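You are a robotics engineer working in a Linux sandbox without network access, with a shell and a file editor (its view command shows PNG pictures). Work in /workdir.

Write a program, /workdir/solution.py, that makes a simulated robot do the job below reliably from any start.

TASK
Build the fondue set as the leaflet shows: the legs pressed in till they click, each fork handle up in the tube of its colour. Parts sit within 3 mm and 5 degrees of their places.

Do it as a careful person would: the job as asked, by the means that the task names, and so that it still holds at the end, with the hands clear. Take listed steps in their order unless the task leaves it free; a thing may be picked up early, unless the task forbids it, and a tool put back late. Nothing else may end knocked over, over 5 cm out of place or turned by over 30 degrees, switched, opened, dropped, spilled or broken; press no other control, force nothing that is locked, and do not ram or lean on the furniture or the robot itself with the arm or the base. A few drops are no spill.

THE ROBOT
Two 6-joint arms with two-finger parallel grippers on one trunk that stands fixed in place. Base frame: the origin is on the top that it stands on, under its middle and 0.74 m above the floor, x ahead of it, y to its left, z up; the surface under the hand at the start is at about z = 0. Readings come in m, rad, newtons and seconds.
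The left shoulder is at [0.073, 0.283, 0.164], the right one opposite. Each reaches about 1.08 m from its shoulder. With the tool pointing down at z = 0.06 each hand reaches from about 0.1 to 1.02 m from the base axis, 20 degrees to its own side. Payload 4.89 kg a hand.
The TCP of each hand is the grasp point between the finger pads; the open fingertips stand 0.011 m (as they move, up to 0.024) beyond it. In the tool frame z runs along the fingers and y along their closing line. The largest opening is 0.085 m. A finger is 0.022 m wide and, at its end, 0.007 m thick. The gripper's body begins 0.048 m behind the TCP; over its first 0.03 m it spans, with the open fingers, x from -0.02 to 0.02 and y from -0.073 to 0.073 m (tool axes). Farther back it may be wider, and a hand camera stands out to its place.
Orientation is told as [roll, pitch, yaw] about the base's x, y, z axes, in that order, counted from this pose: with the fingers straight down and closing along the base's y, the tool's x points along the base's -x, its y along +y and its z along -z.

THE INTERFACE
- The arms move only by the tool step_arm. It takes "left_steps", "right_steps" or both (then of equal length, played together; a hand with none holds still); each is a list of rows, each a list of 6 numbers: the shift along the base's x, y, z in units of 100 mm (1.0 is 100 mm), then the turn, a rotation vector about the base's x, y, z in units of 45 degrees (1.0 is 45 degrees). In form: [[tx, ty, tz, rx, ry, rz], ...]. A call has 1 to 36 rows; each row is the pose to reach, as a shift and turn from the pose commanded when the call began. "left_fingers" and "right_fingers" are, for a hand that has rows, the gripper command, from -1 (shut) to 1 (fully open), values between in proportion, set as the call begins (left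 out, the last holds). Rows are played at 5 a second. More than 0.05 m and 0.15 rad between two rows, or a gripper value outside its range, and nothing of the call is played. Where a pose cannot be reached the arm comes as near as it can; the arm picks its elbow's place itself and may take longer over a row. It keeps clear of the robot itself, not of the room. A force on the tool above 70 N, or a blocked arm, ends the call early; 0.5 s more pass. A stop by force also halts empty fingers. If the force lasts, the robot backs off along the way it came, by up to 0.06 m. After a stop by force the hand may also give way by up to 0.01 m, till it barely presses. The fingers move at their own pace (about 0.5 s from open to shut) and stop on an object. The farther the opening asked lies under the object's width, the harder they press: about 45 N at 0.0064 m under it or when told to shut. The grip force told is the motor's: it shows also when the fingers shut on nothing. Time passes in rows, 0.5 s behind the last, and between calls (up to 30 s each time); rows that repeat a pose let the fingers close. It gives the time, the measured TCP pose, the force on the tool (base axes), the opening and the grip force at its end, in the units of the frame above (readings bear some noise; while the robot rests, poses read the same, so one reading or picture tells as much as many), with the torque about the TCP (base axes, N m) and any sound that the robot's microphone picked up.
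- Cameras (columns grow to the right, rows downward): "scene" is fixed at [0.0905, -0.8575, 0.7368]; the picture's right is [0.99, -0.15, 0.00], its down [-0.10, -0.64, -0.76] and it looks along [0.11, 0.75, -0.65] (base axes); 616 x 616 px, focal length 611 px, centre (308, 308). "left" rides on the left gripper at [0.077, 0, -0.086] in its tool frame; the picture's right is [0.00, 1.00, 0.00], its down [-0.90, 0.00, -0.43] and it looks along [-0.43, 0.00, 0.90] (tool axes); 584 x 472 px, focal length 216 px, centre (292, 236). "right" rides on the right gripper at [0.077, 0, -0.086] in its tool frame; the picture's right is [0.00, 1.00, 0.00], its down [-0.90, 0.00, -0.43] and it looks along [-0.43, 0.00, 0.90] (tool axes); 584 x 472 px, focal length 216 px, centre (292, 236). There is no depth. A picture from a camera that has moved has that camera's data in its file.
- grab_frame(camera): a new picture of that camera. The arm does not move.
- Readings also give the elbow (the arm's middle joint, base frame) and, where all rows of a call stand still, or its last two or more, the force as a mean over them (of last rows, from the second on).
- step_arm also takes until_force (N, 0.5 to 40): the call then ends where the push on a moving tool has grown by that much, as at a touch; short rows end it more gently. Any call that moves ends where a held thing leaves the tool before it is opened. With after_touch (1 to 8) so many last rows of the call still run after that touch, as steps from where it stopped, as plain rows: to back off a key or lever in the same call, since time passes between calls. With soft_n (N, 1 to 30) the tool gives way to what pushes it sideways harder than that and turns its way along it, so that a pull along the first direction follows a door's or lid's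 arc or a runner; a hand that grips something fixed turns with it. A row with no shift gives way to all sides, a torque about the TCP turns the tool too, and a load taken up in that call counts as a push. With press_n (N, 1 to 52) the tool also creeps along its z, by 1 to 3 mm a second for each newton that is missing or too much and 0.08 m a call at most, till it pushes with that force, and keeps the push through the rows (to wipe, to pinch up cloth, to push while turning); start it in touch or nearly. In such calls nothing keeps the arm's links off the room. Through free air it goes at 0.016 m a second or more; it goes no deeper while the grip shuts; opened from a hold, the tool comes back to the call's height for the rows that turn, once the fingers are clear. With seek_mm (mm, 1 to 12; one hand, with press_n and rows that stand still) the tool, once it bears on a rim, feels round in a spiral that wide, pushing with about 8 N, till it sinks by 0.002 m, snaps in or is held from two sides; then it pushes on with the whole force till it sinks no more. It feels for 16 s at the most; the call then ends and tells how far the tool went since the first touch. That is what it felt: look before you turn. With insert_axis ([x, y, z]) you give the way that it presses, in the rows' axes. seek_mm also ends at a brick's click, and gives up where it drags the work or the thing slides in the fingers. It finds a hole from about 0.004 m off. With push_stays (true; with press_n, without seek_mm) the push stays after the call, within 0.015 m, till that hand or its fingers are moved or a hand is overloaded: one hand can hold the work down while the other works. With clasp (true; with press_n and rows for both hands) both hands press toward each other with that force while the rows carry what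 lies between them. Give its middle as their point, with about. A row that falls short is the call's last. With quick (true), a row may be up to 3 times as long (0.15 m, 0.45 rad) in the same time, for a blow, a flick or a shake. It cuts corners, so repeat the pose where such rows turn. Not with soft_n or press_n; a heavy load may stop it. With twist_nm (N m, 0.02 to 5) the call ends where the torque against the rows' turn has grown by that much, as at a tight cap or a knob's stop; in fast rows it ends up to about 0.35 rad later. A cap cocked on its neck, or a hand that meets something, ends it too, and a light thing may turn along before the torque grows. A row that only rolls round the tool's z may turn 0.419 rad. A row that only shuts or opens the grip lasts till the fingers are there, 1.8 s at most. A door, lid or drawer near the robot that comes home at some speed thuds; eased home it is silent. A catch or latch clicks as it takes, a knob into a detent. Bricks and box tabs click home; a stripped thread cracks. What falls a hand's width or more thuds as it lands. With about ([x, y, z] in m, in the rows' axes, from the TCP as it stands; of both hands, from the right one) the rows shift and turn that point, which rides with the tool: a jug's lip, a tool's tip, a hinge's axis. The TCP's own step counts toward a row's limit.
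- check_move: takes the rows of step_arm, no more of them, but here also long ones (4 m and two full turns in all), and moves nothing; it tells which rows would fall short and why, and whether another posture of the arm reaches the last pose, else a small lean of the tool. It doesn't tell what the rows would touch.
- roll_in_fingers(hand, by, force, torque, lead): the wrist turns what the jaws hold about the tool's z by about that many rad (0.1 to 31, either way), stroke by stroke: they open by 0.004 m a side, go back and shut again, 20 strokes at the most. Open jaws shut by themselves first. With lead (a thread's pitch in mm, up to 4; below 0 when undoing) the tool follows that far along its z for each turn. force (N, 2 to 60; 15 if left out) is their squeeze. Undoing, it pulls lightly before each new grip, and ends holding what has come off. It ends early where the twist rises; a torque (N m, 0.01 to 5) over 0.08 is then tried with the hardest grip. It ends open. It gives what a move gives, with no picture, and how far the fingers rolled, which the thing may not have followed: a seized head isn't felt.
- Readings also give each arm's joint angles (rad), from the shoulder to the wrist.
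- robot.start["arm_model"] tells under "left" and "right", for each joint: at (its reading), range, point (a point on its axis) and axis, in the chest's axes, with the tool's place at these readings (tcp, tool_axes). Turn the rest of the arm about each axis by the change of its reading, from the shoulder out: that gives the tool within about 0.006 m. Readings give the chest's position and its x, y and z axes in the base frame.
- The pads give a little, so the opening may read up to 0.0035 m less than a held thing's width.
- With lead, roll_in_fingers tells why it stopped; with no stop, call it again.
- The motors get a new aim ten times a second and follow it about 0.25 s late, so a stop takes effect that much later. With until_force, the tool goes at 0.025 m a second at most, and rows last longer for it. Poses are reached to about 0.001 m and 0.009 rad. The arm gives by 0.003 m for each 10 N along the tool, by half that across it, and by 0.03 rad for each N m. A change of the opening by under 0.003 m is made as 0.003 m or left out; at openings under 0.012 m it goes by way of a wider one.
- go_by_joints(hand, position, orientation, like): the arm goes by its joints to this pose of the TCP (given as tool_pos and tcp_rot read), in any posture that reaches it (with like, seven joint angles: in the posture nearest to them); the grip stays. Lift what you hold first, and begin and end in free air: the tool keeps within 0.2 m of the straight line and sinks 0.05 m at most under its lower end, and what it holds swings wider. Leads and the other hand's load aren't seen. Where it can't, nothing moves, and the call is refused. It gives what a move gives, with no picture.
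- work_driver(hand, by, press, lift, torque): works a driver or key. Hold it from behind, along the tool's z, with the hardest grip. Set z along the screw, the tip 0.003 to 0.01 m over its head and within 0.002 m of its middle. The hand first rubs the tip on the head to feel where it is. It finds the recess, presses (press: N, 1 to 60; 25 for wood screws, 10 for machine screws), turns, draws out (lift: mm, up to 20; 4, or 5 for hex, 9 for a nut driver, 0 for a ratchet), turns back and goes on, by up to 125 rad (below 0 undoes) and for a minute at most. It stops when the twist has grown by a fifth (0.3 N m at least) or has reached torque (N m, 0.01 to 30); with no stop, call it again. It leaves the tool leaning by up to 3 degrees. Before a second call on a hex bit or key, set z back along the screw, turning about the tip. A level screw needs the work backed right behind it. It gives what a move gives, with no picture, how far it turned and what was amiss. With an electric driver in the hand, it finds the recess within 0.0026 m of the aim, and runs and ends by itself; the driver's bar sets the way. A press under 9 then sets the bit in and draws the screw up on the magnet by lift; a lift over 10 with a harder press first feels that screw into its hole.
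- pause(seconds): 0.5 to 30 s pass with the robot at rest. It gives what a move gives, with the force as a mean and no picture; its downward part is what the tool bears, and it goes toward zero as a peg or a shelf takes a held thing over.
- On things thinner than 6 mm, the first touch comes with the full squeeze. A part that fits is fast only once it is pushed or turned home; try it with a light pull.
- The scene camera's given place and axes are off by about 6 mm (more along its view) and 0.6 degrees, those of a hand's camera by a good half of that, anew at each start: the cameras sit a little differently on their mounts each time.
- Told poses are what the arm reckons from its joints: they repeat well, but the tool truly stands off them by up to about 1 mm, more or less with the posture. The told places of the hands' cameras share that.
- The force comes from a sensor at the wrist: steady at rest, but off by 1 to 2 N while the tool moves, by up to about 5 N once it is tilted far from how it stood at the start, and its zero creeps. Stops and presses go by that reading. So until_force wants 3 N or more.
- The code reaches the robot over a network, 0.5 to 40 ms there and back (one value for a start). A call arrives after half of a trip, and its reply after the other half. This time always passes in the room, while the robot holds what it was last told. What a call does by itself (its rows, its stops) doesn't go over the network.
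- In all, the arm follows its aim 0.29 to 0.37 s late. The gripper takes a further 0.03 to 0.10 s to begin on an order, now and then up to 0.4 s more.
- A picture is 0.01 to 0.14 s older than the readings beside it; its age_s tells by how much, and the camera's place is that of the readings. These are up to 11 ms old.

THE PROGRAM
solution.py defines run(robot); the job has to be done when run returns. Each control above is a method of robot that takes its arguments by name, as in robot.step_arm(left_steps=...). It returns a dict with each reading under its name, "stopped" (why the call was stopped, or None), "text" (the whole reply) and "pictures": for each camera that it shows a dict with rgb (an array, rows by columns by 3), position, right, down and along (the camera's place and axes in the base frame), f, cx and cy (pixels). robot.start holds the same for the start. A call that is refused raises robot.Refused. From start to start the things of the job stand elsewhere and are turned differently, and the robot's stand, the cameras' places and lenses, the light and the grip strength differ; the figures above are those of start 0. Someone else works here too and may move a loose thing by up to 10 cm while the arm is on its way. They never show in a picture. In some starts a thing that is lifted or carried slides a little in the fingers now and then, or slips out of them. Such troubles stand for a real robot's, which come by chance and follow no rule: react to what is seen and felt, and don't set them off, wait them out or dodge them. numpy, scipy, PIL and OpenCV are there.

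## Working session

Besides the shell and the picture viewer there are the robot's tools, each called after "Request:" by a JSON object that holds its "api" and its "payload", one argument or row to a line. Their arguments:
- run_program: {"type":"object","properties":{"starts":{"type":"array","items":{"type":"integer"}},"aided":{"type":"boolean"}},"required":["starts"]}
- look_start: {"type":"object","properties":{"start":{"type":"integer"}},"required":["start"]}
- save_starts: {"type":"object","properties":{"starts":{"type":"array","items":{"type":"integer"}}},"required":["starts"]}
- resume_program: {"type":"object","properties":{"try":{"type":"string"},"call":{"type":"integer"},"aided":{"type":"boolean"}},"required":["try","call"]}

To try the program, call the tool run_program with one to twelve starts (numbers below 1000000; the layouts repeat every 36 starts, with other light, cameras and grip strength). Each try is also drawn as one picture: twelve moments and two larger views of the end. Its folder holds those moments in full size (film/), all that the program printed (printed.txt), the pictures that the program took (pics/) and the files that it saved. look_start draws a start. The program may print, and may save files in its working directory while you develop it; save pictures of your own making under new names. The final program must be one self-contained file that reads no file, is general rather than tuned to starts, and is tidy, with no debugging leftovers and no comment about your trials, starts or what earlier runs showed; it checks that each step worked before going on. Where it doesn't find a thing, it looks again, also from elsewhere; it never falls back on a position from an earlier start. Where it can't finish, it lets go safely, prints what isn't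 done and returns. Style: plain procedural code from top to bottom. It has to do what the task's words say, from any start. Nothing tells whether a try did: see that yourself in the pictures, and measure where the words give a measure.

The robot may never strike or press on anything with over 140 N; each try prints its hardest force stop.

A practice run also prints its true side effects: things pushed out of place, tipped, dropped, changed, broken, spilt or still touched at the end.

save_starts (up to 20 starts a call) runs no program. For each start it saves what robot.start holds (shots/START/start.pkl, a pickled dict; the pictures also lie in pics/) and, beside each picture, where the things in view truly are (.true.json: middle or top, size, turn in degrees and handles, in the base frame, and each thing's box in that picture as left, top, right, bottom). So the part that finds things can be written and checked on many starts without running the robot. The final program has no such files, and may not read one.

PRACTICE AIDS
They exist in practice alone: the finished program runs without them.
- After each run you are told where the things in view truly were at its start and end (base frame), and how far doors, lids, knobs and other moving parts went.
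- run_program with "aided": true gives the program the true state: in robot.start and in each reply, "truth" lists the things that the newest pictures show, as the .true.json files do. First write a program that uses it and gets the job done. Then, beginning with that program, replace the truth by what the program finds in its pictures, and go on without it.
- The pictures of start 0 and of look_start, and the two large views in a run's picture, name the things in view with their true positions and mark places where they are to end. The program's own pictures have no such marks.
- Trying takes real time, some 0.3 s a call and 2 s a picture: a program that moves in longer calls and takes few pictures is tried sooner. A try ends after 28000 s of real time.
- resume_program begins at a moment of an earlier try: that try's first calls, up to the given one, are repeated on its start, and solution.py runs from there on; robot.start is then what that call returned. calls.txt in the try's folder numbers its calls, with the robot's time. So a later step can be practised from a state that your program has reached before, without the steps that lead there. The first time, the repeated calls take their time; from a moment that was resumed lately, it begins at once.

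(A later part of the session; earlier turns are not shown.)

```bash
cd /workdir && ls dev dev/src && wc -l dev/src/* dev/solution_v7_tidy.py solution.py && cat dev/build.sh && diff -rq dev/src dev/src_v7
```

```text
dev:
aid.py
base.py
build.sh
burner.py
crops.py
debug.py
diff_test.py
drop.py
e1.py
e10.py
e11.py
e12.py
e13.py
e14.py
e15.py
e17.py
e18.py
e2.py
e3.py
e4.py
e5.py
e6.py
e7.py
e8.py
e9.py
ed.py
ed8.py
ed9.py
ends.py
ends.txt
layouts.py
lint.py
measure.py
mk_resume.py
n.sh
pl.py
rs_pot.py
s.py
show.py
sim.py
sim2.py
solution_v7_tidy.py
src
src_009
src_010
src_017
src_023
src_025
src_031
src_pre_tidy
src_v7
t_rate.py
tidy1.py
tidy2.py
vt.py
why.py

dev/src:
10_geometry.py
15_parts.py
20_arm.py
30_plan.py
40_move.py
50_outlines.py
52_vision.py
54_find.py
60_grasp.py
70_survey.py
80_work.py
90_run.py
   102 dev/src/10_geometry.py
    67 dev/src/15_parts.py
   145 dev/src/20_arm.py
   130 dev/src/30_plan.py
   109 dev/src/40_move.py
   118 dev/src/50_outlines.py
   190 dev/src/52_vision.py
   353 dev/src/54_find.py
   203 dev/src/60_grasp.py
   104 dev/src/70_survey.py
   252 dev/src/80_work.py
    80 dev/src/90_run.py
  1805 dev/solution_v7_tidy.py
  1985 solution.py
  5643 total
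#!/bin/sh
cd /workdir
if [ -z "$1" ]; then cat dev/src/*.py > solution.py
elif [ "$1" = debug ]; then cat dev/src/*.py dev/debug.py > solution.py
else cat dev/src/*.py "$1" dev/debug.py > solution.py; fi
python3 -m py_compile solution.py && wc -l solution.py
Files dev/src/10_geometry.py and dev/src_v7/10_geometry.py differ
Files dev/src/15_parts.py and dev/src_v7/15_parts.py differ
Files dev/src/54_find.py and dev/src_v7/54_find.py differ
Files dev/src/60_grasp.py and dev/src_v7/60_grasp.py differ
Files dev/src/80_work.py and dev/src_v7/80_work.py differ
Files dev/src/90_run.py and dev/src_v7/90_run.py differ
```

```bash
cd /workdir && cp dev/solution_v7_tidy.py solution.py && OPENBLAS_NUM_THREADS=1 python3 dev/burner.py 24 26 27 28 29; ls -la /tmp/f.jpg
```

```text
-rw-r--r-- 1 agent agent 93966 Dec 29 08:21 /tmp/f.jpg
```

View /tmp/f.jpg

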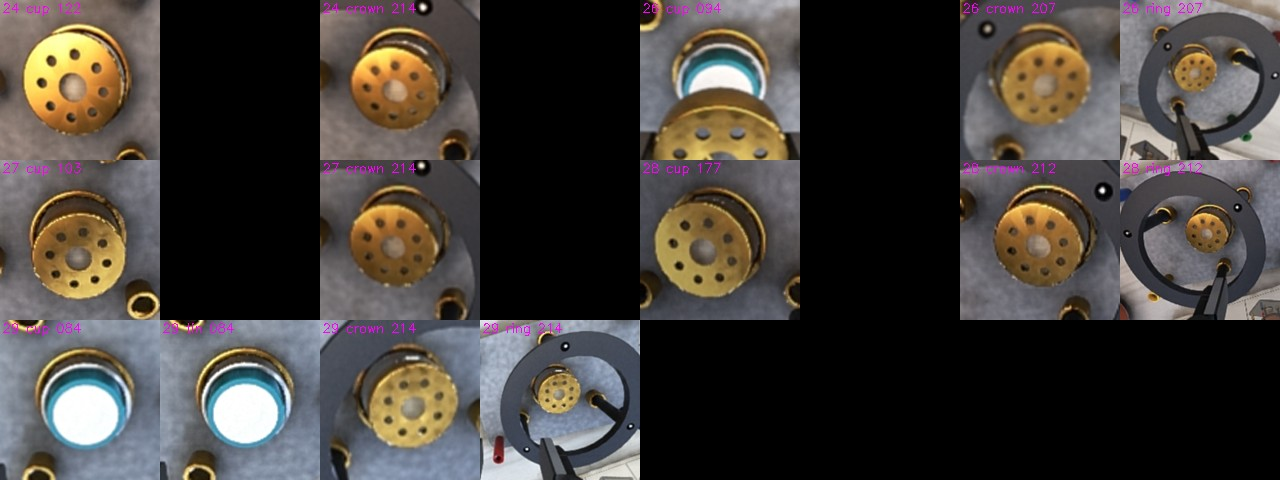

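```bash
cd /workdir && cat dev/src/10_geometry.py dev/src/15_parts.py dev/src/20_arm.py dev/src/30_plan.py dev/src/40_move.py
```

```text
"""Builds the fondue set: burner, legs, ring, pot and forks go onto the board in the leaflet's order.

Lengths are in metres, poses are 4 x 4 matrices in the base frame, and a part's own frame has its
origin in the middle of its underside.
"""
import cv2
import numpy as np
from scipy.ndimage import gaussian_filter1d, map_coordinates
from scipy.spatial.transform import Rotation

HANDS = ("left", "right")
OTHER = {"left": "right", "right": "left"}
DOWNWARD = np.diag([-1.0, 1.0, -1.0, 1.0])
FULL_GAP = 0.085

# What the program knows while it runs; start_up() fills it.
state = {}


# ---------------------------------------------------------------- poses

def shift(x=0.0, y=0.0, z=0.0):
    pose = np.eye(4)
    pose[:3, 3] = x, y, z
    return pose


def turn(axis, angle):
    i, j = {"x": (1, 2), "y": (2, 0), "z": (0, 1)}[axis]
    pose = np.eye(4)
    pose[i, i] = pose[j, j] = np.cos(angle)
    pose[j, i], pose[i, j] = np.sin(angle), -np.sin(angle)
    return pose


def flat_pose(x, y, yaw=0.0, z=0.0):
    return shift(x, y, z) @ turn("z", yaw)


def small_pose(values):
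    """The pose for a shift and a rotation vector, given as six numbers."""
    pose = shift(*values[:3])
    pose[:3, :3] = Rotation.from_rotvec(values[3:6]).as_matrix()
    return pose


def raised(pose, height):
    return shift(z=height) @ pose


def inverse(pose):
    return np.linalg.inv(pose)


def apply(pose, points):
    return np.asarray(points) @ pose[:3, :3].T + pose[:3, 3]


def yaw_of(pose):
    return np.arctan2(pose[1, 0], pose[0, 0])


def lean_of(pose):
    return np.arccos(np.clip(pose[2, 2], -1, 1))


def lying(pose):
    return lean_of(pose) > 0.7


def upside_down(pose):
    return lean_of(pose) > 2.4


def apart(a, b):
    """The level distance between two poses."""
    return np.linalg.norm(a[:2, 3] - b[:2, 3])


def turn_between(a, b):
    return Rotation.from_matrix(b[:3, :3] @ a[:3, :3].T).as_rotvec()


def square(half):
    """The two corners of a square round the origin."""
    return (-half, -half), (half, half)


def grid(low, high, step):
    """Level shifts that fill the rectangle between two corners."""
    xs, ys = (np.arange(low[k], high[k] + step / 2, step) for k in (0, 1))
    return np.stack(np.meshgrid(xs, ys, [0.0]), -1).reshape(-1, 3)


def unit(vectors):
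    return vectors / (np.linalg.norm(vectors, axis=-1, keepdims=True) + 1e-12)


def wrapped(angle, period=2 * np.pi):
    return (angle + period / 2) % period - period / 2


# ---------------------------------------------------------------- the parts

# Outer radius and height of each kind of part.
SIZE = {"cup": (0.028, 0.024), "tin": (0.0235, 0.032), "crown": (0.028, 0.017), "leg": (0.007, 0.098),
        "ring": (0.076, 0.010), "pot": (0.067, 0.070), "fork": (0.0065, 0.185)}
# Height of the middle of each kind's thickest part.
BULK = {"cup": 0.012, "tin": 0.016, "crown": 0.008, "leg": 0.044, "ring": 0.005, "pot": 0.035, "fork": 0.148}
BOARD_HALF, BOARD_TOP = (0.1248, 0.0923), 0.0163
THIRDS = np.radians([90, 210, 330])
SOCKETS = 0.066 * np.stack([np.cos(THIRDS), np.sin(THIRDS)], -1)
SOCKET_RADIUS, SOCKET_TOP = 0.0114, 0.0355
COLLAR_RADIUS, COLLAR_TOP = 0.033, 0.0234
TUBES = {"red": (-0.105, -0.072), "green": (-0.105, 0.072), "blue": (0.105, -0.072), "yellow": (0.105, 0.072)}
TUBE_RADIUS, TUBE_TOP = 0.0082, 0.0713
RING_INNER, POT_FLOOR = 0.056, 0.005
STEM_TOP, STEM_WIDTH = 0.112, 0.005
RACK_RADIUS, RACK_TOP, RACK_FLOOR = 0.037, 0.032, 0.008
LEAFLET_TOP, LEAFLET_SLOPE = 0.28, 0.3
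LEGS = ("first leg", "second leg", "third leg")
FORKS = tuple(colour + " fork" for colour in TUBES)
RODS = LEGS + FORKS
DRUMS = ("cup", "tin", "crown")
PARTS = ("pot", "ring", "tin", "crown", "cup", *FORKS, *LEGS)

# Height of each part's underside when it is in its place.
SEAT = {"cup": 0.016, "tin": 0.020, "crown": 0.040, "leg": 0.016, "ring": 0.104, "pot": 0.102, "fork": 0.016}


def kind_of(name):
    return name.split()[-1]


def blocks_of(name, pose):
    """Upright blocks (x, y, yaw, half length, half width, rounding, top) that enclose a thing."""
    kind, yaw = kind_of(name), yaw_of(pose)

    def block(spot, length, width, rounding, top):
        return [*apply(pose, [*spot, 0.0])[:2], yaw, length, width, rounding, pose[2, 3] + top]

    if kind == "board":
        return ([block((0, 0), *BOARD_HALF, 0, BOARD_TOP), block((0, 0), 0, 0, COLLAR_RADIUS, COLLAR_TOP)]
                + [block(spot, 0, 0, SOCKET_RADIUS, SOCKET_TOP) for spot in SOCKETS]
                + [block(spot, 0, 0, TUBE_RADIUS, TUBE_TOP) for spot in TUBES.values()])
    if kind == "rack":
        return [block((0, 0), 0, 0, RACK_RADIUS, RACK_TOP - RACK_FLOOR)]
    if kind == "leaflet":
        return [block((0.15 + LEAFLET_SLOPE * top, 0), 0.15, 1.0, 0, top) for top in np.linspace(0.04, LEAFLET_TOP, 5)]
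    radius, height = SIZE[kind]
    if lying(pose):
        middle = apply(pose, [0, 0, height / 2])
        length, climb = height / 2 * np.sin(lean_of(pose)), height / 2 * abs(pose[2, 2])
        return [[*middle[:2], np.arctan2(pose[1, 2], pose[0, 2]), length, 0, radius, middle[2] + climb + radius]]
    handles = [block((0, 0), 0.088, 0.018, 0, 0.062)] if kind == "pot" else []
    return [block((0, 0), 0, 0, radius, height)] + handles


def balls_of(kind):
    """Balls (x, y, z, radius) that fill a part, in its own frame."""
    radius, height = SIZE[kind]
    if kind in ("leg", "fork"):
        return np.array([[0, 0, z, radius] for z in np.arange(radius, height, 0.015)])
    size = min(height / 2, radius) + 0.004
    balls = [[(radius - size + 0.004) * np.cos(a), (radius - size + 0.004) * np.sin(a), height / 2, size]
             for a in np.linspace(0, 2 * np.pi, 24 if kind == "ring" else 8, endpoint=False)]
    return np.array(balls + ([[x, 0, 0.055, 0.02] for x in (-0.075, 0.075)] if kind == "pot" else []))


# ---------------------------------------------------------------- the arms' shape

# A posture is (swing of the first joint, forward reach of the wrist, height of the TCP, pitch of
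# the wrist, fifth joint, sixth joint). The left arm is the mirror image of the right one.
SHOULDER_HEIGHT, UPPER_ARM, FOREARM = 0.164, 0.425, 0.392
SIDE_OFFSET, WRIST_LINK, WRIST_TO_TCP = 0.134, 0.100, 0.242
UP = np.array([0.0, 0.0, 1.0])
TRUNK = np.array([[0.0, 0.0, 0.025, 0.052], [0.0, 0.0, 0.07, 0.045], [0.04, 0.0, 0.09, 0.035], [-0.12, 0.0, 0.97, 0.17]]
                 + [[-0.01 - 0.012 * k, 0.0, 0.11 + 0.05 * k, max(0.033, 0.004 * k)] for k in range(19)])


def mirror_of(hand):
    return np.array([1.0, -1.0 if hand == "left" else 1.0, 1.0])


def dot(a, b):
    return (a * b).sum(-1)


def swing_axes(swing):
    zero = np.zeros_like(swing)
    return np.stack([np.cos(swing), np.sin(swing), zero], -1), np.stack([-np.sin(swing), np.cos(swing), zero], -1)


def postures_of(hand, poses):
    """The postures that give these tool poses; NaN where the wrist would be too near the base."""
    poses, mirror = np.reshape(poses, (-1, 4, 4)), mirror_of(hand)
    tool_x, tool_z = poses[:, :3, 0] * mirror, poses[:, :3, 2] * mirror
    wrist = (poses[:, :3, 3] - state["base"][hand]) * mirror - WRIST_TO_TCP * tool_z
    radius = np.hypot(wrist[:, 0], wrist[:, 1])
    radius = np.where(radius > SIDE_OFFSET + 0.015, radius, np.nan)
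    swing = wrapped(np.arctan2(wrist[:, 1], wrist[:, 0]) - np.arcsin(SIDE_OFFSET / radius))
    ahead, side = swing_axes(swing)
    pitch = np.arctan2(-dot(tool_z, ahead), -tool_z[:, 2])
    link = np.cos(pitch)[:, None] * ahead - np.sin(pitch)[:, None] * UP
    sixth = np.arctan2(-dot(tool_x, np.cross(tool_z, link)), -dot(tool_x, link))
    fifth = np.arccos(np.clip(dot(tool_z, side), -1, 1))
    return np.stack([swing, np.sqrt(radius ** 2 - SIDE_OFFSET ** 2), poses[:, 2, 3], pitch, fifth, sixth], -1)


def posture_at(joints):
    """The posture that these joint angles give, whichever way round the shoulder and the wrist are."""
    swing, lift, _, bend, wrist, fifth, sixth = joints
    pitch = lift + bend - wrist
    reach = UPPER_ARM * np.sin(lift) + FOREARM * np.sin(lift + bend) + WRIST_LINK * np.cos(pitch)
    height = SHOULDER_HEIGHT + UPPER_ARM * np.cos(lift) + FOREARM * np.cos(lift + bend) - WRIST_LINK * np.sin(pitch)
    return np.array([swing, reach, height - WRIST_TO_TCP * np.sin(fifth) * np.cos(pitch), pitch, fifth, sixth])


def skeleton(hand, postures):
    """Tool poses, points and axes along the arm, and whether the joints allow each posture."""
    swing, reach, height, pitch, fifth, sixth = np.reshape(postures, (-1, 6)).T[:, :, None]
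    ahead, side = swing_axes(swing[:, 0])
    link = np.cos(pitch) * ahead - np.sin(pitch) * UP
    tool_z = -np.sin(fifth) * (np.sin(pitch) * ahead + np.cos(pitch) * UP) + np.cos(fifth) * side
    tool_x = -np.cos(sixth) * link - np.sin(sixth) * np.cross(tool_z, link)
    wrist = reach * ahead + (height - WRIST_TO_TCP * tool_z[:, 2:]) * UP
    forearm_end = wrist - WRIST_LINK * link
    forward, upward = dot(forearm_end, ahead), forearm_end[:, 2] - SHOULDER_HEIGHT
    cosine = (forward ** 2 + upward ** 2 - UPPER_ARM ** 2 - FOREARM ** 2) / (2 * UPPER_ARM * FOREARM)
    bend = np.arccos(np.clip(cosine, -1, 1))
    lift = np.arctan2(forward, upward) - np.arctan2(FOREARM * np.sin(bend), UPPER_ARM + FOREARM * np.cos(bend))
    elbow = UPPER_ARM * (np.sin(lift)[:, None] * ahead + np.cos(lift)[:, None] * UP) + SHOULDER_HEIGHT * UP
    allowed = ((abs(swing[:, 0]) < 2.85) & (lift > -1.5) & (bend > 0.3) & (bend < 2.78)
               & (lift + bend - pitch[:, 0] > -1.0) & (abs(fifth[:, 0] - np.pi / 2) < 1.1) & (abs(sixth[:, 0]) < 2.9))
    mirror, base = mirror_of(hand), state["base"][hand]
    tool_x, tool_z, side = tool_x * mirror, tool_z * mirror, side * mirror
    wrist = wrist * mirror + base + SIDE_OFFSET * side
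    poses = np.tile(np.eye(4), (len(wrist), 1, 1))
    poses[:, :3] = np.stack([tool_x, np.cross(tool_z, tool_x), tool_z, wrist + WRIST_TO_TCP * tool_z], -1)
    return {"poses": poses, "allowed": allowed, "side": side, "link": link * mirror, "wrist": wrist,
            "shoulder": np.tile(base + SHOULDER_HEIGHT * UP, (len(wrist), 1)), "elbow": elbow * mirror + base,
            "forearm_end": forearm_end * mirror + base}


def fingertip_reach(gap):
    """How far the fingertips stand beyond the TCP at this opening."""
    return 0.011 + 0.05715 * (np.cos(np.arcsin(gap / 0.1143 - 0.1045)) - 0.769)


def hand_balls(gap):
    """The gripper and its camera as balls (x, y, z, radius) in the tool frame."""
    tip, half = fingertip_reach(gap), gap / 2
    balls = [[0.0, 0.0, -0.078, 0.03], [0.0, 0.0, -0.11, 0.042], [0.045, 0.0, -0.115, 0.025],
             [0.081, -0.009, -0.097, 0.026], [0.081, 0.009, -0.097, 0.026]]
    for sign in (-1, 1):
        balls += [[x, sign * (half + 0.0035), tip - back, 0.005] for x in (-0.007, 0.007) for back in (0.005, 0.018)]
        balls += [[0.0, sign * (half + 0.008), tip - 0.037, 0.013], [0.0, sign * (half + 0.014), tip - 0.054, 0.017],
                  [0.0, sign * (0.04 + 0.3 * half), -0.066, 0.021]]
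    return np.array(balls)


def ball_row(start, end, count, radius):
    centres = start[:, None] + (end - start)[:, None] * np.linspace(0, 1, count)[None, :, None]
    return np.concatenate([centres, np.full(centres.shape[:2] + (1,), radius)], -1)


def balls_at(poses, balls):
    centres = np.einsum("nij,bj->nbi", poses[:, :3, :3], balls[:, :3]) + poses[:, None, :3, 3]
    return np.concatenate([centres, np.tile(balls[None, :, 3:], (len(poses), 1, 1))], -1)


def arm_balls(arm, gap):
    """Balls round the arm's near part, its forearm, and its wrist and hand, for each posture."""
    shoulder, elbow, side, end, wrist = arm["shoulder"], arm["elbow"], arm["side"], arm["forearm_end"], arm["wrist"]
    tool_z = arm["poses"][:, :3, 2]
    near = [ball_row(shoulder - 0.15 * UP, shoulder - 0.15 * UP, 1, 0.078),
            ball_row(shoulder - 0.1 * UP, shoulder + 0.015 * UP, 4, 0.063),
            ball_row(shoulder + 0.05 * side, shoulder + 0.162 * side, 5, 0.064),
            ball_row(shoulder + 0.138 * side, elbow + 0.138 * side, 11, 0.052)]
    middle = [ball_row(elbow + 0.16 * side, elbow, 4, 0.064), ball_row(elbow, end, 9, 0.046)]
    far = [ball_row(end - 0.015 * side, end + 0.13 * side, 5, 0.044),
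           ball_row(wrist - 0.125 * arm["link"], wrist, 4, 0.044),
           ball_row(wrist - 0.025 * tool_z, wrist + 0.09 * tool_z, 4, 0.044), balls_at(arm["poses"], hand_balls(gap))]
    return [np.concatenate(rows, 1) for rows in (near, middle, far)]


def shoulder_balls(arm):
    """The shoulder's housing and the root of the upper arm sweep low over the table, so they get a wide berth there."""
    shoulder, side = arm["shoulder"], arm["side"]
    housing = ball_row(shoulder + 0.05 * side, shoulder + 0.15 * side, 5, 0.085)
    root = ball_row(shoulder + 0.14 * side, 0.7 * shoulder + 0.3 * arm["elbow"] + 0.14 * side, 5, 0.087)
    return np.concatenate([housing, root[:, 1:]], 1)


def ball_gaps(balls, others):
    """For each posture, the least distance between two sets of balls."""
    balls, others = balls.astype(np.float32), others.astype(np.float32)
    cross = balls[..., :3] @ np.swapaxes(others[..., :3], -1, -2)
    squares = dot(balls[..., :3], balls[..., :3])[..., :, None] + dot(others[..., :3], others[..., :3])[..., None, :]
    distances = np.sqrt(np.maximum(squares - 2 * cross, 0))
    return (distances - balls[..., :, None, 3] - others[..., None, :, 3]).min((-1, -2))


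def block_gaps(balls, blocks):
    """The least distance to upright blocks (x, y, yaw, half length, half width, rounding, top)."""
    balls = balls.astype(np.float32)
    x, y, yaw, length, width, rounding, top = np.transpose(blocks).astype(np.float32)
    dx, dy = balls[..., 0, None] - x, balls[..., 1, None] - y
    along = np.maximum(abs(dx * np.cos(yaw) + dy * np.sin(yaw)) - length, 0)
    across = np.maximum(abs(dy * np.cos(yaw) - dx * np.sin(yaw)) - width, 0)
    level = np.maximum(np.sqrt(along ** 2 + across ** 2) - rounding, 0)
    return (np.sqrt((level ** 2 + np.maximum(balls[..., 2, None] - top, 0) ** 2).min(-1)) - balls[..., 3]).min(-1)


# ---------------------------------------------------------------- clearance and routes

CRUISING_HEIGHT = 0.24


def table_blocks(without=()):
    blocks = [block for name, pose in state["where"].items() if name not in without for block in blocks_of(name, pose)]
    return np.array(blocks + [[0, 0, 0, 2, 2, 0, 0]])


def posture_now(hand):
    return postures_of(hand, state["aim"][hand])[0]


def body_of(hand, posture):
    return np.concatenate(arm_balls(skeleton(hand, posture), FULL_GAP), 1)[0]


def clearance(hand, postures, gap, load=None, touching=(), other=None):
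    """The room left round the arm in each posture: for the arm as a whole, and for the hand among the things.

    load is (name, its pose in the tool frame). touching names the things that hand and load may touch.
    other is the other arm's posture; without it only that arm's base counts.
    """
    arm = skeleton(hand, np.nan_to_num(postures))
    near, middle, far = arm_balls(arm, gap)
    carried = (load[0],) if load else ()
    among_things = block_gaps(far, table_blocks(carried + tuple(touching)))
    if load:
        load_balls = balls_at(arm["poses"] @ load[1], balls_of(kind_of(load[0])))
        far = np.concatenate([far, load_balls], 1)
        if not touching:
            among_things = np.minimum(among_things, block_gaps(load_balls, table_blocks(carried)))
    others = body_of(OTHER[hand], posture_now(OTHER[hand]) if other is None else other)
    whole = np.concatenate([near, middle, far], 1)
    links = np.concatenate([shoulder_balls(arm), near[:, 10:], middle], 1)
    room = np.min([block_gaps(links, table_blocks(carried)) - 0.002, ball_gaps(whole, TRUNK) - 0.008,
                   ball_gaps(far, near) - 0.008, ball_gaps(far[:, 13:], middle) - 0.008,
                   ball_gaps(whole, others[:5] if other is None else others) - 0.02], 0)
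    return np.where(arm["allowed"] & np.isfinite(postures).all(-1).reshape(-1), room, -1.0), among_things


def between(corners):
    """Postures along straight pieces through these postures, finely spaced."""
    pieces = []
    for a, b in zip(corners, corners[1:]):
        change = abs(b - a)
        way = np.linalg.norm([change[0] * (max(a[1], b[1]) + 0.15), change[1], change[2]]) + 0.25 * change[3:5].sum()
        pieces.append(np.linspace(a, b, int(max(way / 0.021, change[[0, 3, 4, 5]].sum() / 0.13)) + 2)[1:])
    return np.concatenate([[corners[0]]] + pieces)


def find_route(hand, start, goal, gap, load=None, other=None):
    """Postures from start to goal, as low as the things on the table allow; None if there is no way."""
    (low, high), top = free_swing(hand), max(start[2], goal[2])
    if load is None and abs(goal - start)[:2].max() > 0.06:
        top = max(top, CRUISING_HEIGHT)
    if not low <= goal[0] <= high:
        return None
    for height in top + np.array([0.0, 0.04, 0.09, 0.15, 0.22, 0.3]):
        for limits in ((0.0, 1.0), (0.3, 0.72), (0.3, 0.4)):
            aloft = np.array([start, goal])
            aloft[:, 1], aloft[:, 2] = np.clip(aloft[:, 1], *limits), height
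            route = between([start, *aloft, goal])
            room, among_things = clearance(hand, route, gap, load, other=other)
            arm_is_clear = room[1:].min() >= min(0, max(room[0], -0.03)) - 1e-4
            if arm_is_clear and among_things.min() >= min(0.02, *among_things[[0, -1]]) - 0.001:
                return route
    return None


def free_swing(hand, margin=0.0):
    """How far the first joint can turn before the shoulder meets something, less a margin where there is room."""
    now = posture_now(hand)[0]
    if not state["where"]:
        return now - 0.002, now + 0.002
    swings = np.append(np.arange(-2.84, 2.85, 0.02), now)
    postures = np.array([[swing, 0.5, 0.4, 0, np.pi / 2, 0] for swing in swings])
    gaps = block_gaps(shoulder_balls(skeleton(hand, postures)), table_blocks(state["held"]))
    blocked = swings[(gaps < min(0.002, gaps[-1] - 0.0002)) & (abs(swings - now) > 0.02)]
    low, high = max([-2.85, *blocked[blocked < now]]), min([2.85, *blocked[blocked > now]])
    margin = min(margin, (high - low) / 2)
    return low + margin, high - margin


def waiting_postures(hand):
    """Raised postures in which an arm can wait, the handiest first."""
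    now = posture_now(hand)
    swings = np.unique(np.clip(np.radians(np.arange(-150, 151, 15)), *free_swing(hand, 0.12)))
    postures = np.array([[swing, reach, height, 0, np.pi / 2, np.clip(now[5], -1.5, 1.5)] for swing in swings
                         for reach, height in ((0.36, 0.36), (0.52, 0.42), (0.22, 0.5), (0.2, 0.64))])
    return postures[np.argsort(abs(postures[:, 0] + 0.5) + 0.3 * abs(postures[:, 0] - now[0]) + 3 * postures[:, 2])]


def plan_trip(hand, stops):
    """Plans a visit to each stop in turn; a stop is (poses, finger gap, load), reached at its first pose.

    Gives the route on which the other arm makes room (None if it needn't) and the route to the first stop.
    """
    other, start = OTHER[hand], posture_now(hand)
    routes, swept = [], []
    for poses, gap, load in stops:
        work = postures_of(hand, poses)
        if not np.isfinite(work).all():
            return None
        route = find_route(hand, routes[-1][-1] if routes else start, work[0], gap, load)
        if route is None:
            return None
        routes.append(route)
        arm = skeleton(hand, np.concatenate([route[2::2], work]))
        balls = arm_balls(arm, gap) + ([balls_at(arm["poses"] @ load[1], balls_of(kind_of(load[0])))] if load else [])
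        swept.append(np.concatenate(balls, 1).reshape(-1, 4))
    swept, route = np.concatenate(swept), routes[0]

    def room_beside(posture):
        return ball_gaps(body_of(other, posture)[5:], swept)

    if room_beside(posture_now(other)) > 0.06:
        return None, route
    waiting = waiting_postures(other)
    waiting = waiting[clearance(other, waiting, FULL_GAP)[0] > 0]
    rooms = np.minimum([room_beside(posture) for posture in waiting], 0.08)
    for k in np.argsort(-rooms, kind="stable")[:6]:
        if rooms[k] > max(0.02, room_beside(posture_now(other)) + 0.005):
            aside = find_route(other, posture_now(other), waiting[k], FULL_GAP, other=start)
            if aside is not None:
                return aside, route
    return (None, route) if room_beside(posture_now(other)) > 0.02 else None


# ---------------------------------------------------------------- moving

def tool_pose(hand):
    reading = state["reading"]
    pose = shift(*reading[hand + "_tool_pos"])
    pose[:3, :3] = Rotation.from_euler("xyz", reading[hand + "_tcp_rot"]).as_matrix()
    return pose @ DOWNWARD


def gap_of(hand):
    return state["reading"][hand + "_finger_gap"]


def rows_for(hand, poses):
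    start = state["aim"][hand]
    return [[float(v) for v in (*(pose[:3, 3] - start[:3, 3]) * 10, *turn_between(start, pose) / (np.pi / 4))]
            for pose in poses]


def blend(a, b, share):
    pose = shift(*(a[:3, 3] + share * (b[:3, 3] - a[:3, 3])))
    pose[:3, :3] = Rotation.from_rotvec(share * turn_between(a, b)).as_matrix() @ a[:3, :3]
    return pose


def play(hand, poses, gap=None, **options):
    """One step_arm call through these poses; tells whether the hand got to the last one."""
    options[hand + "_steps"] = rows_for(hand, poses)
    if gap is not None:
        options[hand + "_fingers"] = float(np.clip(2 * gap / FULL_GAP - 1, -1, 1))
    try:
        reply = state["reading"] = state["robot"].step_arm(**options)
    except state["robot"].Refused:
        return False
    sounds = [text for text in reply["text"].splitlines() if text.startswith("heard")]
    state["clicks"] += sum("snap" in sound or "click" in sound for sound in sounds)
    measured = tool_pose(hand)
    arrived = (not reply["stopped"] and np.linalg.norm(measured[:3, 3] - poses[-1][:3, 3]) < 0.004
               and np.linalg.norm(turn_between(measured, poses[-1])) < 0.05)
    state["aim"][hand] = blend(poses[-1], measured, 0.4) if arrived and "press_n" not in options else measured
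    return arrived


def straight(hand, goal, step=0.03, rest=0, **options):
    """Moves the tool along a straight line, by at most step in each row."""
    start = state["aim"][hand]
    count = max(np.linalg.norm(goal[:3, 3] - start[:3, 3]) / step, np.linalg.norm(turn_between(start, goal)) / 0.1, 1)
    count = min(int(np.ceil(count)), 36 - rest)
    return play(hand, [blend(start, goal, k / count) for k in range(1, count + 1)] + [goal] * rest, **options)


def rise(hand, height, **options):
    return straight(hand, raised(state["aim"][hand], height), **options)


def follow(hand, route, gap=None):
    """Moves the arm along a route of postures and lets it come to rest."""
    poses = list(skeleton(hand, route)["poses"])
    rows, last = [], state["aim"][hand]
    for pose, following in zip(poses, poses[1:]):
        way, angle = np.linalg.norm(following[:3, 3] - last[:3, 3]), np.linalg.norm(turn_between(last, following))
        if way > 0.044 or angle > 0.135:
            rows.append(pose)
            last = pose
    rows += [poses[-1]] * 2
    calls = -(-len(rows) // 21)
    return all(play(hand, [rows[k] for k in chunk], gap) for chunk in np.array_split(np.arange(len(rows)), calls))


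def take_trip(hand, trip, gap=None):
    if trip is None or (trip[0] is not None and not follow(OTHER[hand], trip[0])):
        return False
    return follow(hand, trip[1], gap)


def travel(hand, poses, gap=None, load=None):
    """Takes the hand to the first of these poses, after the other arm has made room for all of them."""
    return take_trip(hand, plan_trip(hand, [(poses, gap_of(hand) if load else FULL_GAP, load)]), gap)


def set_fingers(hand, gap):
    play(hand, [state["aim"][hand]] * 4, gap)


def faces_forward(hand):
    """Whether the arm neither reaches back over its shoulder nor has its wrist flipped, as all plans assume."""
    _, reach, _, _, fifth, _ = posture_at(state["reading"][hand + "_joint angles"])
    return reach > 0 and fifth > 0


def unfold(hand):
    """Brings the arm to face forward, in short hops high up that spare its first joint; tells whether that worked."""
    if faces_forward(hand):
        return True
    rise(hand, 0.15)
    swing, lift, _, bend, wrist, fifth, sixth = state["reading"][hand + "_joint angles"]
    aloft = [swing, -0.2, 0.0, 1.25, max(wrist + 1.05 - lift - bend, -1.0), fifth, sixth]
    for joints in np.linspace(aloft, [swing, -0.2, 0.0, 1.25, 1.05, np.pi / 2, 0.0], 4):
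        pose = skeleton(hand, posture_at(joints))["poses"][0] @ DOWNWARD
        angles = Rotation.from_matrix(pose[:3, :3]).as_euler("xyz")
        try:
            state["reading"] = state["robot"].go_by_joints(hand=hand, position=pose[:3, 3].tolist(),
                                                           orientation=angles.tolist(), like=joints.tolist())
        except state["robot"].Refused:
            continue
        state["aim"][hand] = tool_pose(hand)
    return faces_forward(hand)
```

```bash
cd /workdir && cat dev/src/50_outlines.py dev/src/52_vision.py
```

```text
# ---------------------------------------------------------------- what the parts look like

# An outline is an array with a row for each piece of edge: its point, its direction, two normals that must
# face the camera for it to show, the radius of the rod whose side it is, and the paint on its left.
HUES = {"red": (0, 35), "orange": (14, 40), "yellow": (46, 40), "green": (125, 65),
        "teal": (188, 40), "blue": (226, 42)}
PAINTS = ("any", "dark", *HUES)
NOWHERE = np.zeros(3)


def edge_rows(points, directions, paint, first=NOWHERE, second=NOWHERE, radius=0.0):
    columns = np.broadcast_arrays(points, directions, first, second)
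    return np.concatenate([*columns, np.tile([radius, PAINTS.index(paint)], (len(points), 1))], 1)


def circle(radius, height, paint, count, spot=(0, 0), hole=False, facing=0, seen_from=1):
    """A level circle. With facing, only the part whose wall faces the camera (1) or away from it (-1)."""
    angles = np.arange(count) * 2 * np.pi / count
    outward = np.stack([np.cos(angles), np.sin(angles), 0 * angles], -1)
    wall = -outward if hole else outward
    points, directions = [*spot, height] + radius * outward, seen_from * np.cross(UP, wall)
    return edge_rows(points, directions, paint, seen_from * UP, facing * wall)


def sides(radius, bottom, top, paint, count, spot=(0, 0)):
    points = np.linspace([*spot, bottom], [*spot, top], count + 2)[1:-1]
    return np.concatenate([edge_rows(points, sign * UP, paint, radius=radius) for sign in (1, -1)])


def ends(radius, bottom, top, paint, count, spot=(0, 0), hole=False):
    """The two ends of a drum, as far as they stand against the background."""
    arcs = ((top, -1, 1), (bottom, 1, 1), (top, 1, -1), (bottom, -1, -1))
    return np.concatenate([circle(radius, height, paint, count, spot, hole, facing, seen_from)
                           for height, facing, seen_from in arcs])


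def line(start, end, paint, count, facing=0):
    direction = unit(np.subtract(end, start))
    return edge_rows(np.linspace(start, end, count + 2)[1:-1], direction, paint, UP, facing * np.cross(direction, UP))


def half_turned(rows):
    return np.concatenate([rows, rows * ([-1, -1, 1] * 4 + [1, 1])])


def tube(colour, spot):
    return [ends(TUBE_RADIUS, BOARD_TOP, TUBE_TOP, colour, 16, spot),
            sides(TUBE_RADIUS, BOARD_TOP, TUBE_TOP, colour, 8, spot)]


def board_outlines():
    length, width = BOARD_HALF
    collar = [circle(COLLAR_RADIUS, COLLAR_TOP, "yellow", 36),
              circle(0.0298, COLLAR_TOP, "yellow", 36, hole=True, facing=-1),
              circle(0.0293, BOARD_TOP, "yellow", 36, hole=True, facing=1)]
    board = collar + [half_turned(np.concatenate([
        line((length, 0.01 - width, BOARD_TOP), (length, width - 0.01, BOARD_TOP), "any", 14, -1),
        line((length - 0.01, width, BOARD_TOP), (0.01 - length, width, BOARD_TOP), "any", 18, -1)]))]
    for spot in SOCKETS:
        board += [circle(SOCKET_RADIUS, SOCKET_TOP, "yellow", 20, spot, facing=-1),
                  circle(0.0086, SOCKET_TOP, "dark", 14, spot),
                  circle(0.0109, BOARD_TOP, "yellow", 14, spot, facing=1)]
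    for colour, spot in TUBES.items():
        board += tube(colour, spot)
    return {"collar": collar, "board": board, **{colour + " tube": tube(colour, (0, 0)) for colour in TUBES}}


def burner_outlines():
    cup = [circle(0.0282, 0.0237, "any", 48), circle(0.0253, 0.0237, "any", 48),
           circle(0.025, 0.0036, "any", 36, hole=True, facing=1)]
    tin = [ends(0.0231, 0.0004, 0.0313, "teal", 36), circle(0.019, 0.0322, "teal", 48, hole=True)]
    crown = [ends(0.0275, 0.0, 0.017, "yellow", 48), ends(0.0078, 0.0143, 0.017, "yellow", 16, hole=True)]
    return {"cup": cup, "tin": tin, "crown": crown, "cup face": cup[1:], "tin face": tin[1:], "crown face": crown[1:],
            "lying cup": cup[:2] + [ends(0.0282, 0.0, 0.0237, "any", 36), sides(0.0282, 0.0, 0.0237, "any", 8)],
            "lying tin": tin + [sides(0.0234, 0.0, 0.032, "teal", 10)],
            "lying crown": crown + [sides(0.0276, 0.0, 0.017, "yellow", 6)]}


def ring_and_pot_outlines():
    ring = [ends(0.076, 0.0006, 0.010, "dark", 60), ends(RING_INNER, 0.0006, 0.010, "dark", 48, hole=True)]
    rim = [circle(0.0669, 0.070, "orange", 60, facing=-1), circle(0.0631, 0.070, "orange", 72, hole=True)]
    corners = [(0.068, -0.0174, 0.0605), (0.0875, -0.0174, 0.0605), (0.0875, 0.0174, 0.0605), (0.068, 0.0174, 0.0605)]
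    handles = half_turned(np.concatenate([line(a, b, "orange", 6) for a, b in zip(corners, corners[1:])]))
    return {"round ring": ring, "ring": ring + [circle(0.004, 0.010, "dark", 12, spot) for spot in SOCKETS],
            "round pot": rim, "pot": rim + [handles]}


def leg_outlines():
    leg = [sides(0.0069, 0.026, 0.088, "dark", 10), circle(0.0069, 0.088, "dark", 24, facing=-1)]
    bar = [sides(0.0069, 0.0, 0.088, "dark", 10)]
    return {"leg": leg + [sides(0.0069, 0.0, 0.026, "dark", 5), circle(0.0066, 0.0, "dark", 16, facing=1)],
            "racked leg": leg + [circle(0.0075, RACK_TOP - RACK_FLOOR, "dark", 16, facing=1)],
            "held leg": [sides(0.0069, 0.03, 0.07, "dark", 6), circle(0.0069, 0.088, "dark", 48, facing=-1)],
            "lying leg": bar + [ends(0.0068, 0.0, 0.088, "dark", 20), sides(0.003, 0.089, 0.098, "any", 4)],
            "leg bar": bar, "leg hole": [circle(0.0075, RACK_TOP - RACK_FLOOR, "dark", 16)]}


def fork_outlines(colour):
    name = colour + " fork"
    handle = [sides(0.0056, 0.125, 0.185, colour, 9), circle(0.006, 0.1838, colour, 20, facing=-1)]
    handle_ends = [circle(0.006, 0.1838, "any", 40, facing=-1), circle(0.0055, 0.115, "any", 20, facing=1)]
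    fork = handle + handle_ends + [sides(0.0061, 0.115, 0.185, "any", 5), sides(0.0017, 0.056, 0.112, "any", 4)]
    return {name: fork, colour + " handle": handle, name + " bar": [sides(0.0056, 0.115, 0.185, colour, 10)],
            "racked " + name: fork + [circle(0.0034, RACK_TOP - RACK_FLOOR, "dark", 24, facing=1)],
            "held " + name: handle_ends + [sides(0.0059, 0.118, 0.15, colour, 6), sides(0.0017, 0.03, 0.112, "any", 5)],
            "lying " + name: [sides(0.0059, 0.117, 0.185, colour, 10), ends(0.005, 0.112, 0.1845, colour, 16),
                              sides(0.0017, 0.015, 0.11, "any", 8)],
            "fork hole": [circle(0.0034, RACK_TOP - RACK_FLOOR, "dark", 16)]}


def make_outlines():
    groups = [board_outlines(), burner_outlines(), ring_and_pot_outlines(), leg_outlines(), *map(fork_outlines, TUBES)]
    return {name: np.concatenate(pieces).astype(np.float32) for group in groups for name, pieces in group.items()}


OUTLINES = make_outlines()


# ---------------------------------------------------------------- pictures

def balanced(rgb):
    """The picture's colours, with the grey table as the white point."""
    rgb = rgb.astype(np.float32)
    pixels = rgb[:260:4, ::4].reshape(-1, 3)
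    grey = pixels[(np.ptp(pixels, axis=1) < 0.3 * pixels.max(1)) & (pixels.max(1) > 60)]
    grey = grey if len(grey) > 50 else np.full((1, 3), 170.0)
    return rgb / np.median(grey[grey.sum(1) >= np.median(grey.sum(1))], 0).astype(np.float32)


def paint_maps(rgb):
    """How much of each paint every pixel shows."""
    tone = rgb.mean(2) / (rgb.mean(2) + 0.6)
    red, green, blue = np.moveaxis(rgb / (rgb.max(2, keepdims=True) + 0.35), 2, 0)
    a, b = red - (green + blue) / 2, (green - blue) * 0.866
    maps = [1.5 * tone, -1.5 * tone]
    for hue, spread in np.radians(list(HUES.values())):
        along, across = a * np.cos(hue) + b * np.sin(hue), b * np.cos(hue) - a * np.sin(hue)
        maps.append(np.maximum(along - abs(across) / np.tan(spread) - 0.04, 0))
    return np.array(maps, np.float32)


def masked(view, shapes):
    """The view without what lies behind these convex shapes, each given by its corners."""
    limits, to_camera = np.full_like(view["sight"], np.inf), inverse(camera_of(view))
    for points in sorted((apply(to_camera, corners) for corners in shapes), key=lambda points: -points[:, 2].mean()):
        if points[:, 2].min() > 0.005:
            pixels = points[:, :2] / points[:, 2:] * view["focal"] + view["centre"]
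            cv2.fillConvexPoly(limits, cv2.convexHull(np.round(pixels).astype(np.int32)), points[:, 2].mean())
    return dict(view, sight=np.minimum(view["sight"], limits))


def robot_shapes(hand, tool, gap, postures):
    """The fingers, arms and trunk, as far as they may stand in this hand's picture."""
    tip, half = fingertip_reach(gap), gap / 2
    pad = [(0.012, half - 0.0003, tip + 0.001), (0.012, half + 0.008, tip + 0.001),
           (0.012, half - 0.0003, tip - 0.04), (0.012, half + 0.016, tip - 0.04)]
    links = [(0.015, half + 0.004, tip - 0.032), (0.015, half + 0.02, tip - 0.032),
             (0.02, 0.01, -0.06), (0.018, 0.05 + 0.3 * half, -0.06)]
    fingers = [apply(tool, [(k * x, sign * y, z) for x, y, z in corners for k in (-1, 1)])
               for sign in (-1, 1) for corners in (pad, links)]
    own = np.concatenate(arm_balls(skeleton(hand, postures[hand]), gap)[:2], 1)[0]
    around = unit(np.random.default_rng(0).normal(size=(60, 3)))
    feet = [base + around * [0.078, 0.078, 0.02] for base in state["base"].values()]
    balls = np.concatenate([own[1:], body_of(OTHER[hand], postures[OTHER[hand]])[1:], TRUNK])
    return fingers + feet + [ball[:3] + ball[3] * around for ball in balls]


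def part_shape(name, pose):
    radius, height = SIZE[kind_of(name)]
    levels = [(0.003, 0.0), (radius, 0.115)] if name in FORKS else [(radius, 0.0)]
    circles = [circle(r + 0.0008, z, "any", 24) for r, z in levels + [(radius, height)]]
    return apply(pose, np.concatenate(circles)[:, :3])


def make_view(hand, picture, tool, gap, postures):
    pose, rgb = shift(*picture["position"]), balanced(picture["rgb"])
    pose[:3, :3] = Rotation.from_matrix(np.transpose([picture["right"], picture["down"], picture["along"]])).as_matrix()
    view = {"hand": hand, "told": pose, "focal": float(picture["f"]), "maps": paint_maps(rgb), "spots": {},
            "centre": np.float32([picture["cx"], picture["cy"]]) - 0.5, "colours": np.moveaxis(rgb, 2, 0).copy(),
            "sight": np.zeros(rgb.shape[:2], np.float32)}
    smooth = [cv2.GaussianBlur(layer, (0, 0), 0.8) for layer in view["maps"]]
    slopes = np.array([[cv2.Sobel(layer, -1, k, 1 - k) / 8 for layer in smooth] for k in (1, 0)]).reshape(2, -1)
    view["slopes"] = slopes / np.sqrt((slopes ** 2).sum(0) + 0.025 ** 2)
    view["sight"][3:385, 3:-3] = np.inf
    return masked(view, robot_shapes(hand, tool, gap, postures))


def look(hand):
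    picture = state["robot"].grab_frame(camera=hand)["pictures"][hand]
    return make_view(hand, picture, tool_pose(hand), gap_of(hand), {side: posture_now(side) for side in HANDS})


def camera_of(view):
    return view["told"] @ state["mount"][view["hand"]]


def project(view, outline, pose, offsets=np.zeros((1, 3)), shear=1.0):
    """Where the outline lies in the picture, with the part at the pose plus each offset (times each piece's shear).

    Gives the pieces' points and outward normals in the camera's frame and their pixels, each as an array of
    coordinates by offsets by pieces, then the pixels' numbers, and which pieces show.
    """
    to_camera = inverse(camera_of(view))
    placed = (to_camera @ pose).astype(np.float32)
    points, directions, first, second = ((placed[:3, :3] @ outline[:, k:k + 3].T)[:, None] for k in (0, 3, 6, 9))
    points = points + placed[:3, 3, None, None] + (to_camera[:3, :3] @ offsets.T).astype(np.float32)[:, :, None] * shear
    normals = np.array([points[k - 2] * directions[k - 1] - points[k - 1] * directions[k - 2] for k in range(3)])
    normals /= np.sqrt((normals ** 2).sum(0) + 1e-12)
    points += outline[:, 12] * normals
    pixels = points[:2] * (view["focal"] / np.maximum(points[2], 0.001)) + view["centre"][:, None, None]
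    height, width = view["sight"].shape
    numbers = (np.clip(pixels[1] + 0.5, 0, height - 1).astype(np.int32) * width
               + np.clip(pixels[0] + 0.5, 0, width - 1).astype(np.int32))
    facing = ((first * points).sum(0) <= 0) & ((second * points).sum(0) <= 0)
    return points, normals, pixels, numbers, facing & (abs(points[2]) < view["sight"].take(numbers))


def agreement(view, outline, pose, offsets=np.zeros((1, 3)), shear=1.0):
    """For each offset, how well the picture's edges run along the outline (1 at best), and how much of it shows."""
    paints = outline[:, 13].astype(np.int32)
    _, normals, _, numbers, shown = project(view, outline, pose, offsets, shear)
    slopes = view["slopes"].take(numbers + paints * view["sight"].size, axis=1)
    along = -(slopes * normals[:2]).sum(0) / np.sqrt((normals[:2] ** 2).sum(0) + 1e-12)
    values = np.where(paints == 0, 2 * along ** 2 - (slopes ** 2).sum(0), along * abs(along))
    full = np.where(outline[:, 8] < 0, 0, np.where(outline[:, 9:12].any(1), 0.5, 1)).sum()
    return (values * shown).sum(1) / np.maximum(shown.sum(1), 0.5 * full), np.minimum(shown.sum(1) / full, 1)


def sampled(array, *coordinates):
    return map_coordinates(array, coordinates, order=1, mode="nearest")


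def edge_errors(view, outline, pose, reach):
    """The edge near each piece of the outline: its point, normal (per pixel), offset in pixels, strength and row."""
    points, normals, pixels, _, shown = project(view, outline, pose)
    points, normals, pixels, paints = points[:, shown].T, normals[:, shown].T, pixels[:, shown].T, outline[shown[0], 13]
    outward, steps = unit(normals[:, :2]), np.arange(-reach - 1.5, reach + 1.6, 0.25)
    colours = painted = 0.0
    for aside in (-0.7, 0.0, 0.7):
        middles = pixels + aside * outward[:, ::-1] * [-1, 1]
        x, y = np.moveaxis(middles[:, None] + outward[:, None] * steps[:, None], -1, 0)
        painted = painted + sampled(view["maps"], paints[:, None] + 0 * steps, y, x) / 3
        colours = colours + np.array([sampled(layer, y, x) for layer in view["colours"]]) / 3
    steep = 4 * np.sqrt((gaussian_filter1d(colours, 2.0, axis=2, order=1) ** 2).mean(0))
    drops = np.where(paints[:, None] == 0, steep, -4 * gaussian_filter1d(painted, 3.0, axis=1, order=1))
    peaks = (steep[:, 1:-1] >= steep[:, :-2]) & (steep[:, 1:-1] > steep[:, 2:]) & (abs(steps[1:-1]) <= reach)
    merit = peaks * (drops * steep * np.exp(-2 * (steps / reach) ** 2))[:, 1:-1]
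    k, index = merit.argmax(1) + 1, np.arange(len(points))
    before, best, after = steep[index, k - 1], steep[index, k], steep[index, k + 1]
    errors = steps[k] + 0.125 * (before - after) / np.minimum(before - 2 * best + after, -1e-9)
    strengths = np.minimum(best / 0.12, 1) * np.minimum(drops[index, k] / 0.05, 1)
    good = (merit.max(1) > 0) & (strengths > 0.08)
    normals = normals * (view["focal"] / points[:, 2] / np.linalg.norm(normals[:, :2], axis=1))[:, None]
    return points[good], normals[good], errors[good], strengths[good], np.flatnonzero(shown[0])[good]


def as_seen(view, outline, pose):
    """The pieces of the outline that show clearly in the picture, moved onto the edges found there."""
    _, normals, errors, strengths, rows = edge_errors(view, outline, pose, 2)
    seen = outline[rows]
    seen[:, :3] += (normals * (errors / dot(normals, normals))[:, None]) @ (inverse(camera_of(view)) @ pose)[:3, :3]
    return seen[strengths > 0.3]


def fit(views, outline, pose, slack, pivot=None, reaches=(4, 3, 2, 1.5, 1.5), mount_slack=0.0):
    """Moves the pose till the outline lies on the pictures' edges.

    slack is the likely size of the shifts and turns along the pivot's axes. With mount_slack the camera's
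    seat on the hand is corrected too.
    """
    pivot, hand = pose if pivot is None else pivot, views[0]["hand"]
    slack, change = np.concatenate([slack, mount_slack * np.array([1, 1, 1, 3, 3, 3])]), np.zeros(12)
    start, mount = inverse(pivot) @ pose, state["mount"][hand]
    for reach in reaches:
        rows, errors, strengths = [], [], []
        for view in views:
            points, normals, error, strength, _ = edge_errors(view, outline, pose, reach)
            frame = inverse(pivot) @ camera_of(view)
            local, levers = normals @ frame[:3, :3].T, apply(frame, points) - change[:3]
            rows.append(np.hstack([local, np.cross(levers, local), -normals, -np.cross(points, normals)]))
            errors.append(error)
            strengths.append(strength)
        rows, strengths = np.concatenate(rows), np.concatenate(strengths)
        rows, wanted, step = rows * slack, np.concatenate(errors) + rows @ change, change / np.maximum(slack, 1e-12)
        for width in (reach / 2, reach / 3, reach / 4):
            weights = strengths / (1 + ((wanted - rows @ step) / width) ** 2) / 0.6 ** 2
            step = np.linalg.solve(rows.T * weights @ rows + np.eye(12), rows.T * weights @ wanted)
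        change = step * slack
        pose, state["mount"][hand] = pivot @ small_pose(change[:6]) @ start, mount @ small_pose(change[6:])
    return pose


def search(view, outline, pose, low, high, step):
    """The level shifts of the pose, between two corners, that suit the picture best, as poses."""
    offsets = grid(low, high, step)
    outline = outline if lying(pose) else outline[outline[:, 8] >= 0]
    mixed = outline[np.random.default_rng(0).permutation(len(outline))]
    for count, keep in ((12, len(offsets) // 6 + 1000), (36, 1000), (len(mixed), 300)):
        chunks = np.array_split(offsets, len(offsets) // 2000 + 1)
        scores = [agreement(view, mixed[:count], pose, chunk)[0] for chunk in chunks]
        offsets = offsets[np.argsort(-np.concatenate(scores))[:keep]]
    found = []
    while len(offsets) and len(found) < 5:
        found.append(shift(*offsets[0]) @ pose)
        offsets = offsets[np.linalg.norm(offsets - offsets[0], axis=1) > 0.02]
    return found
```

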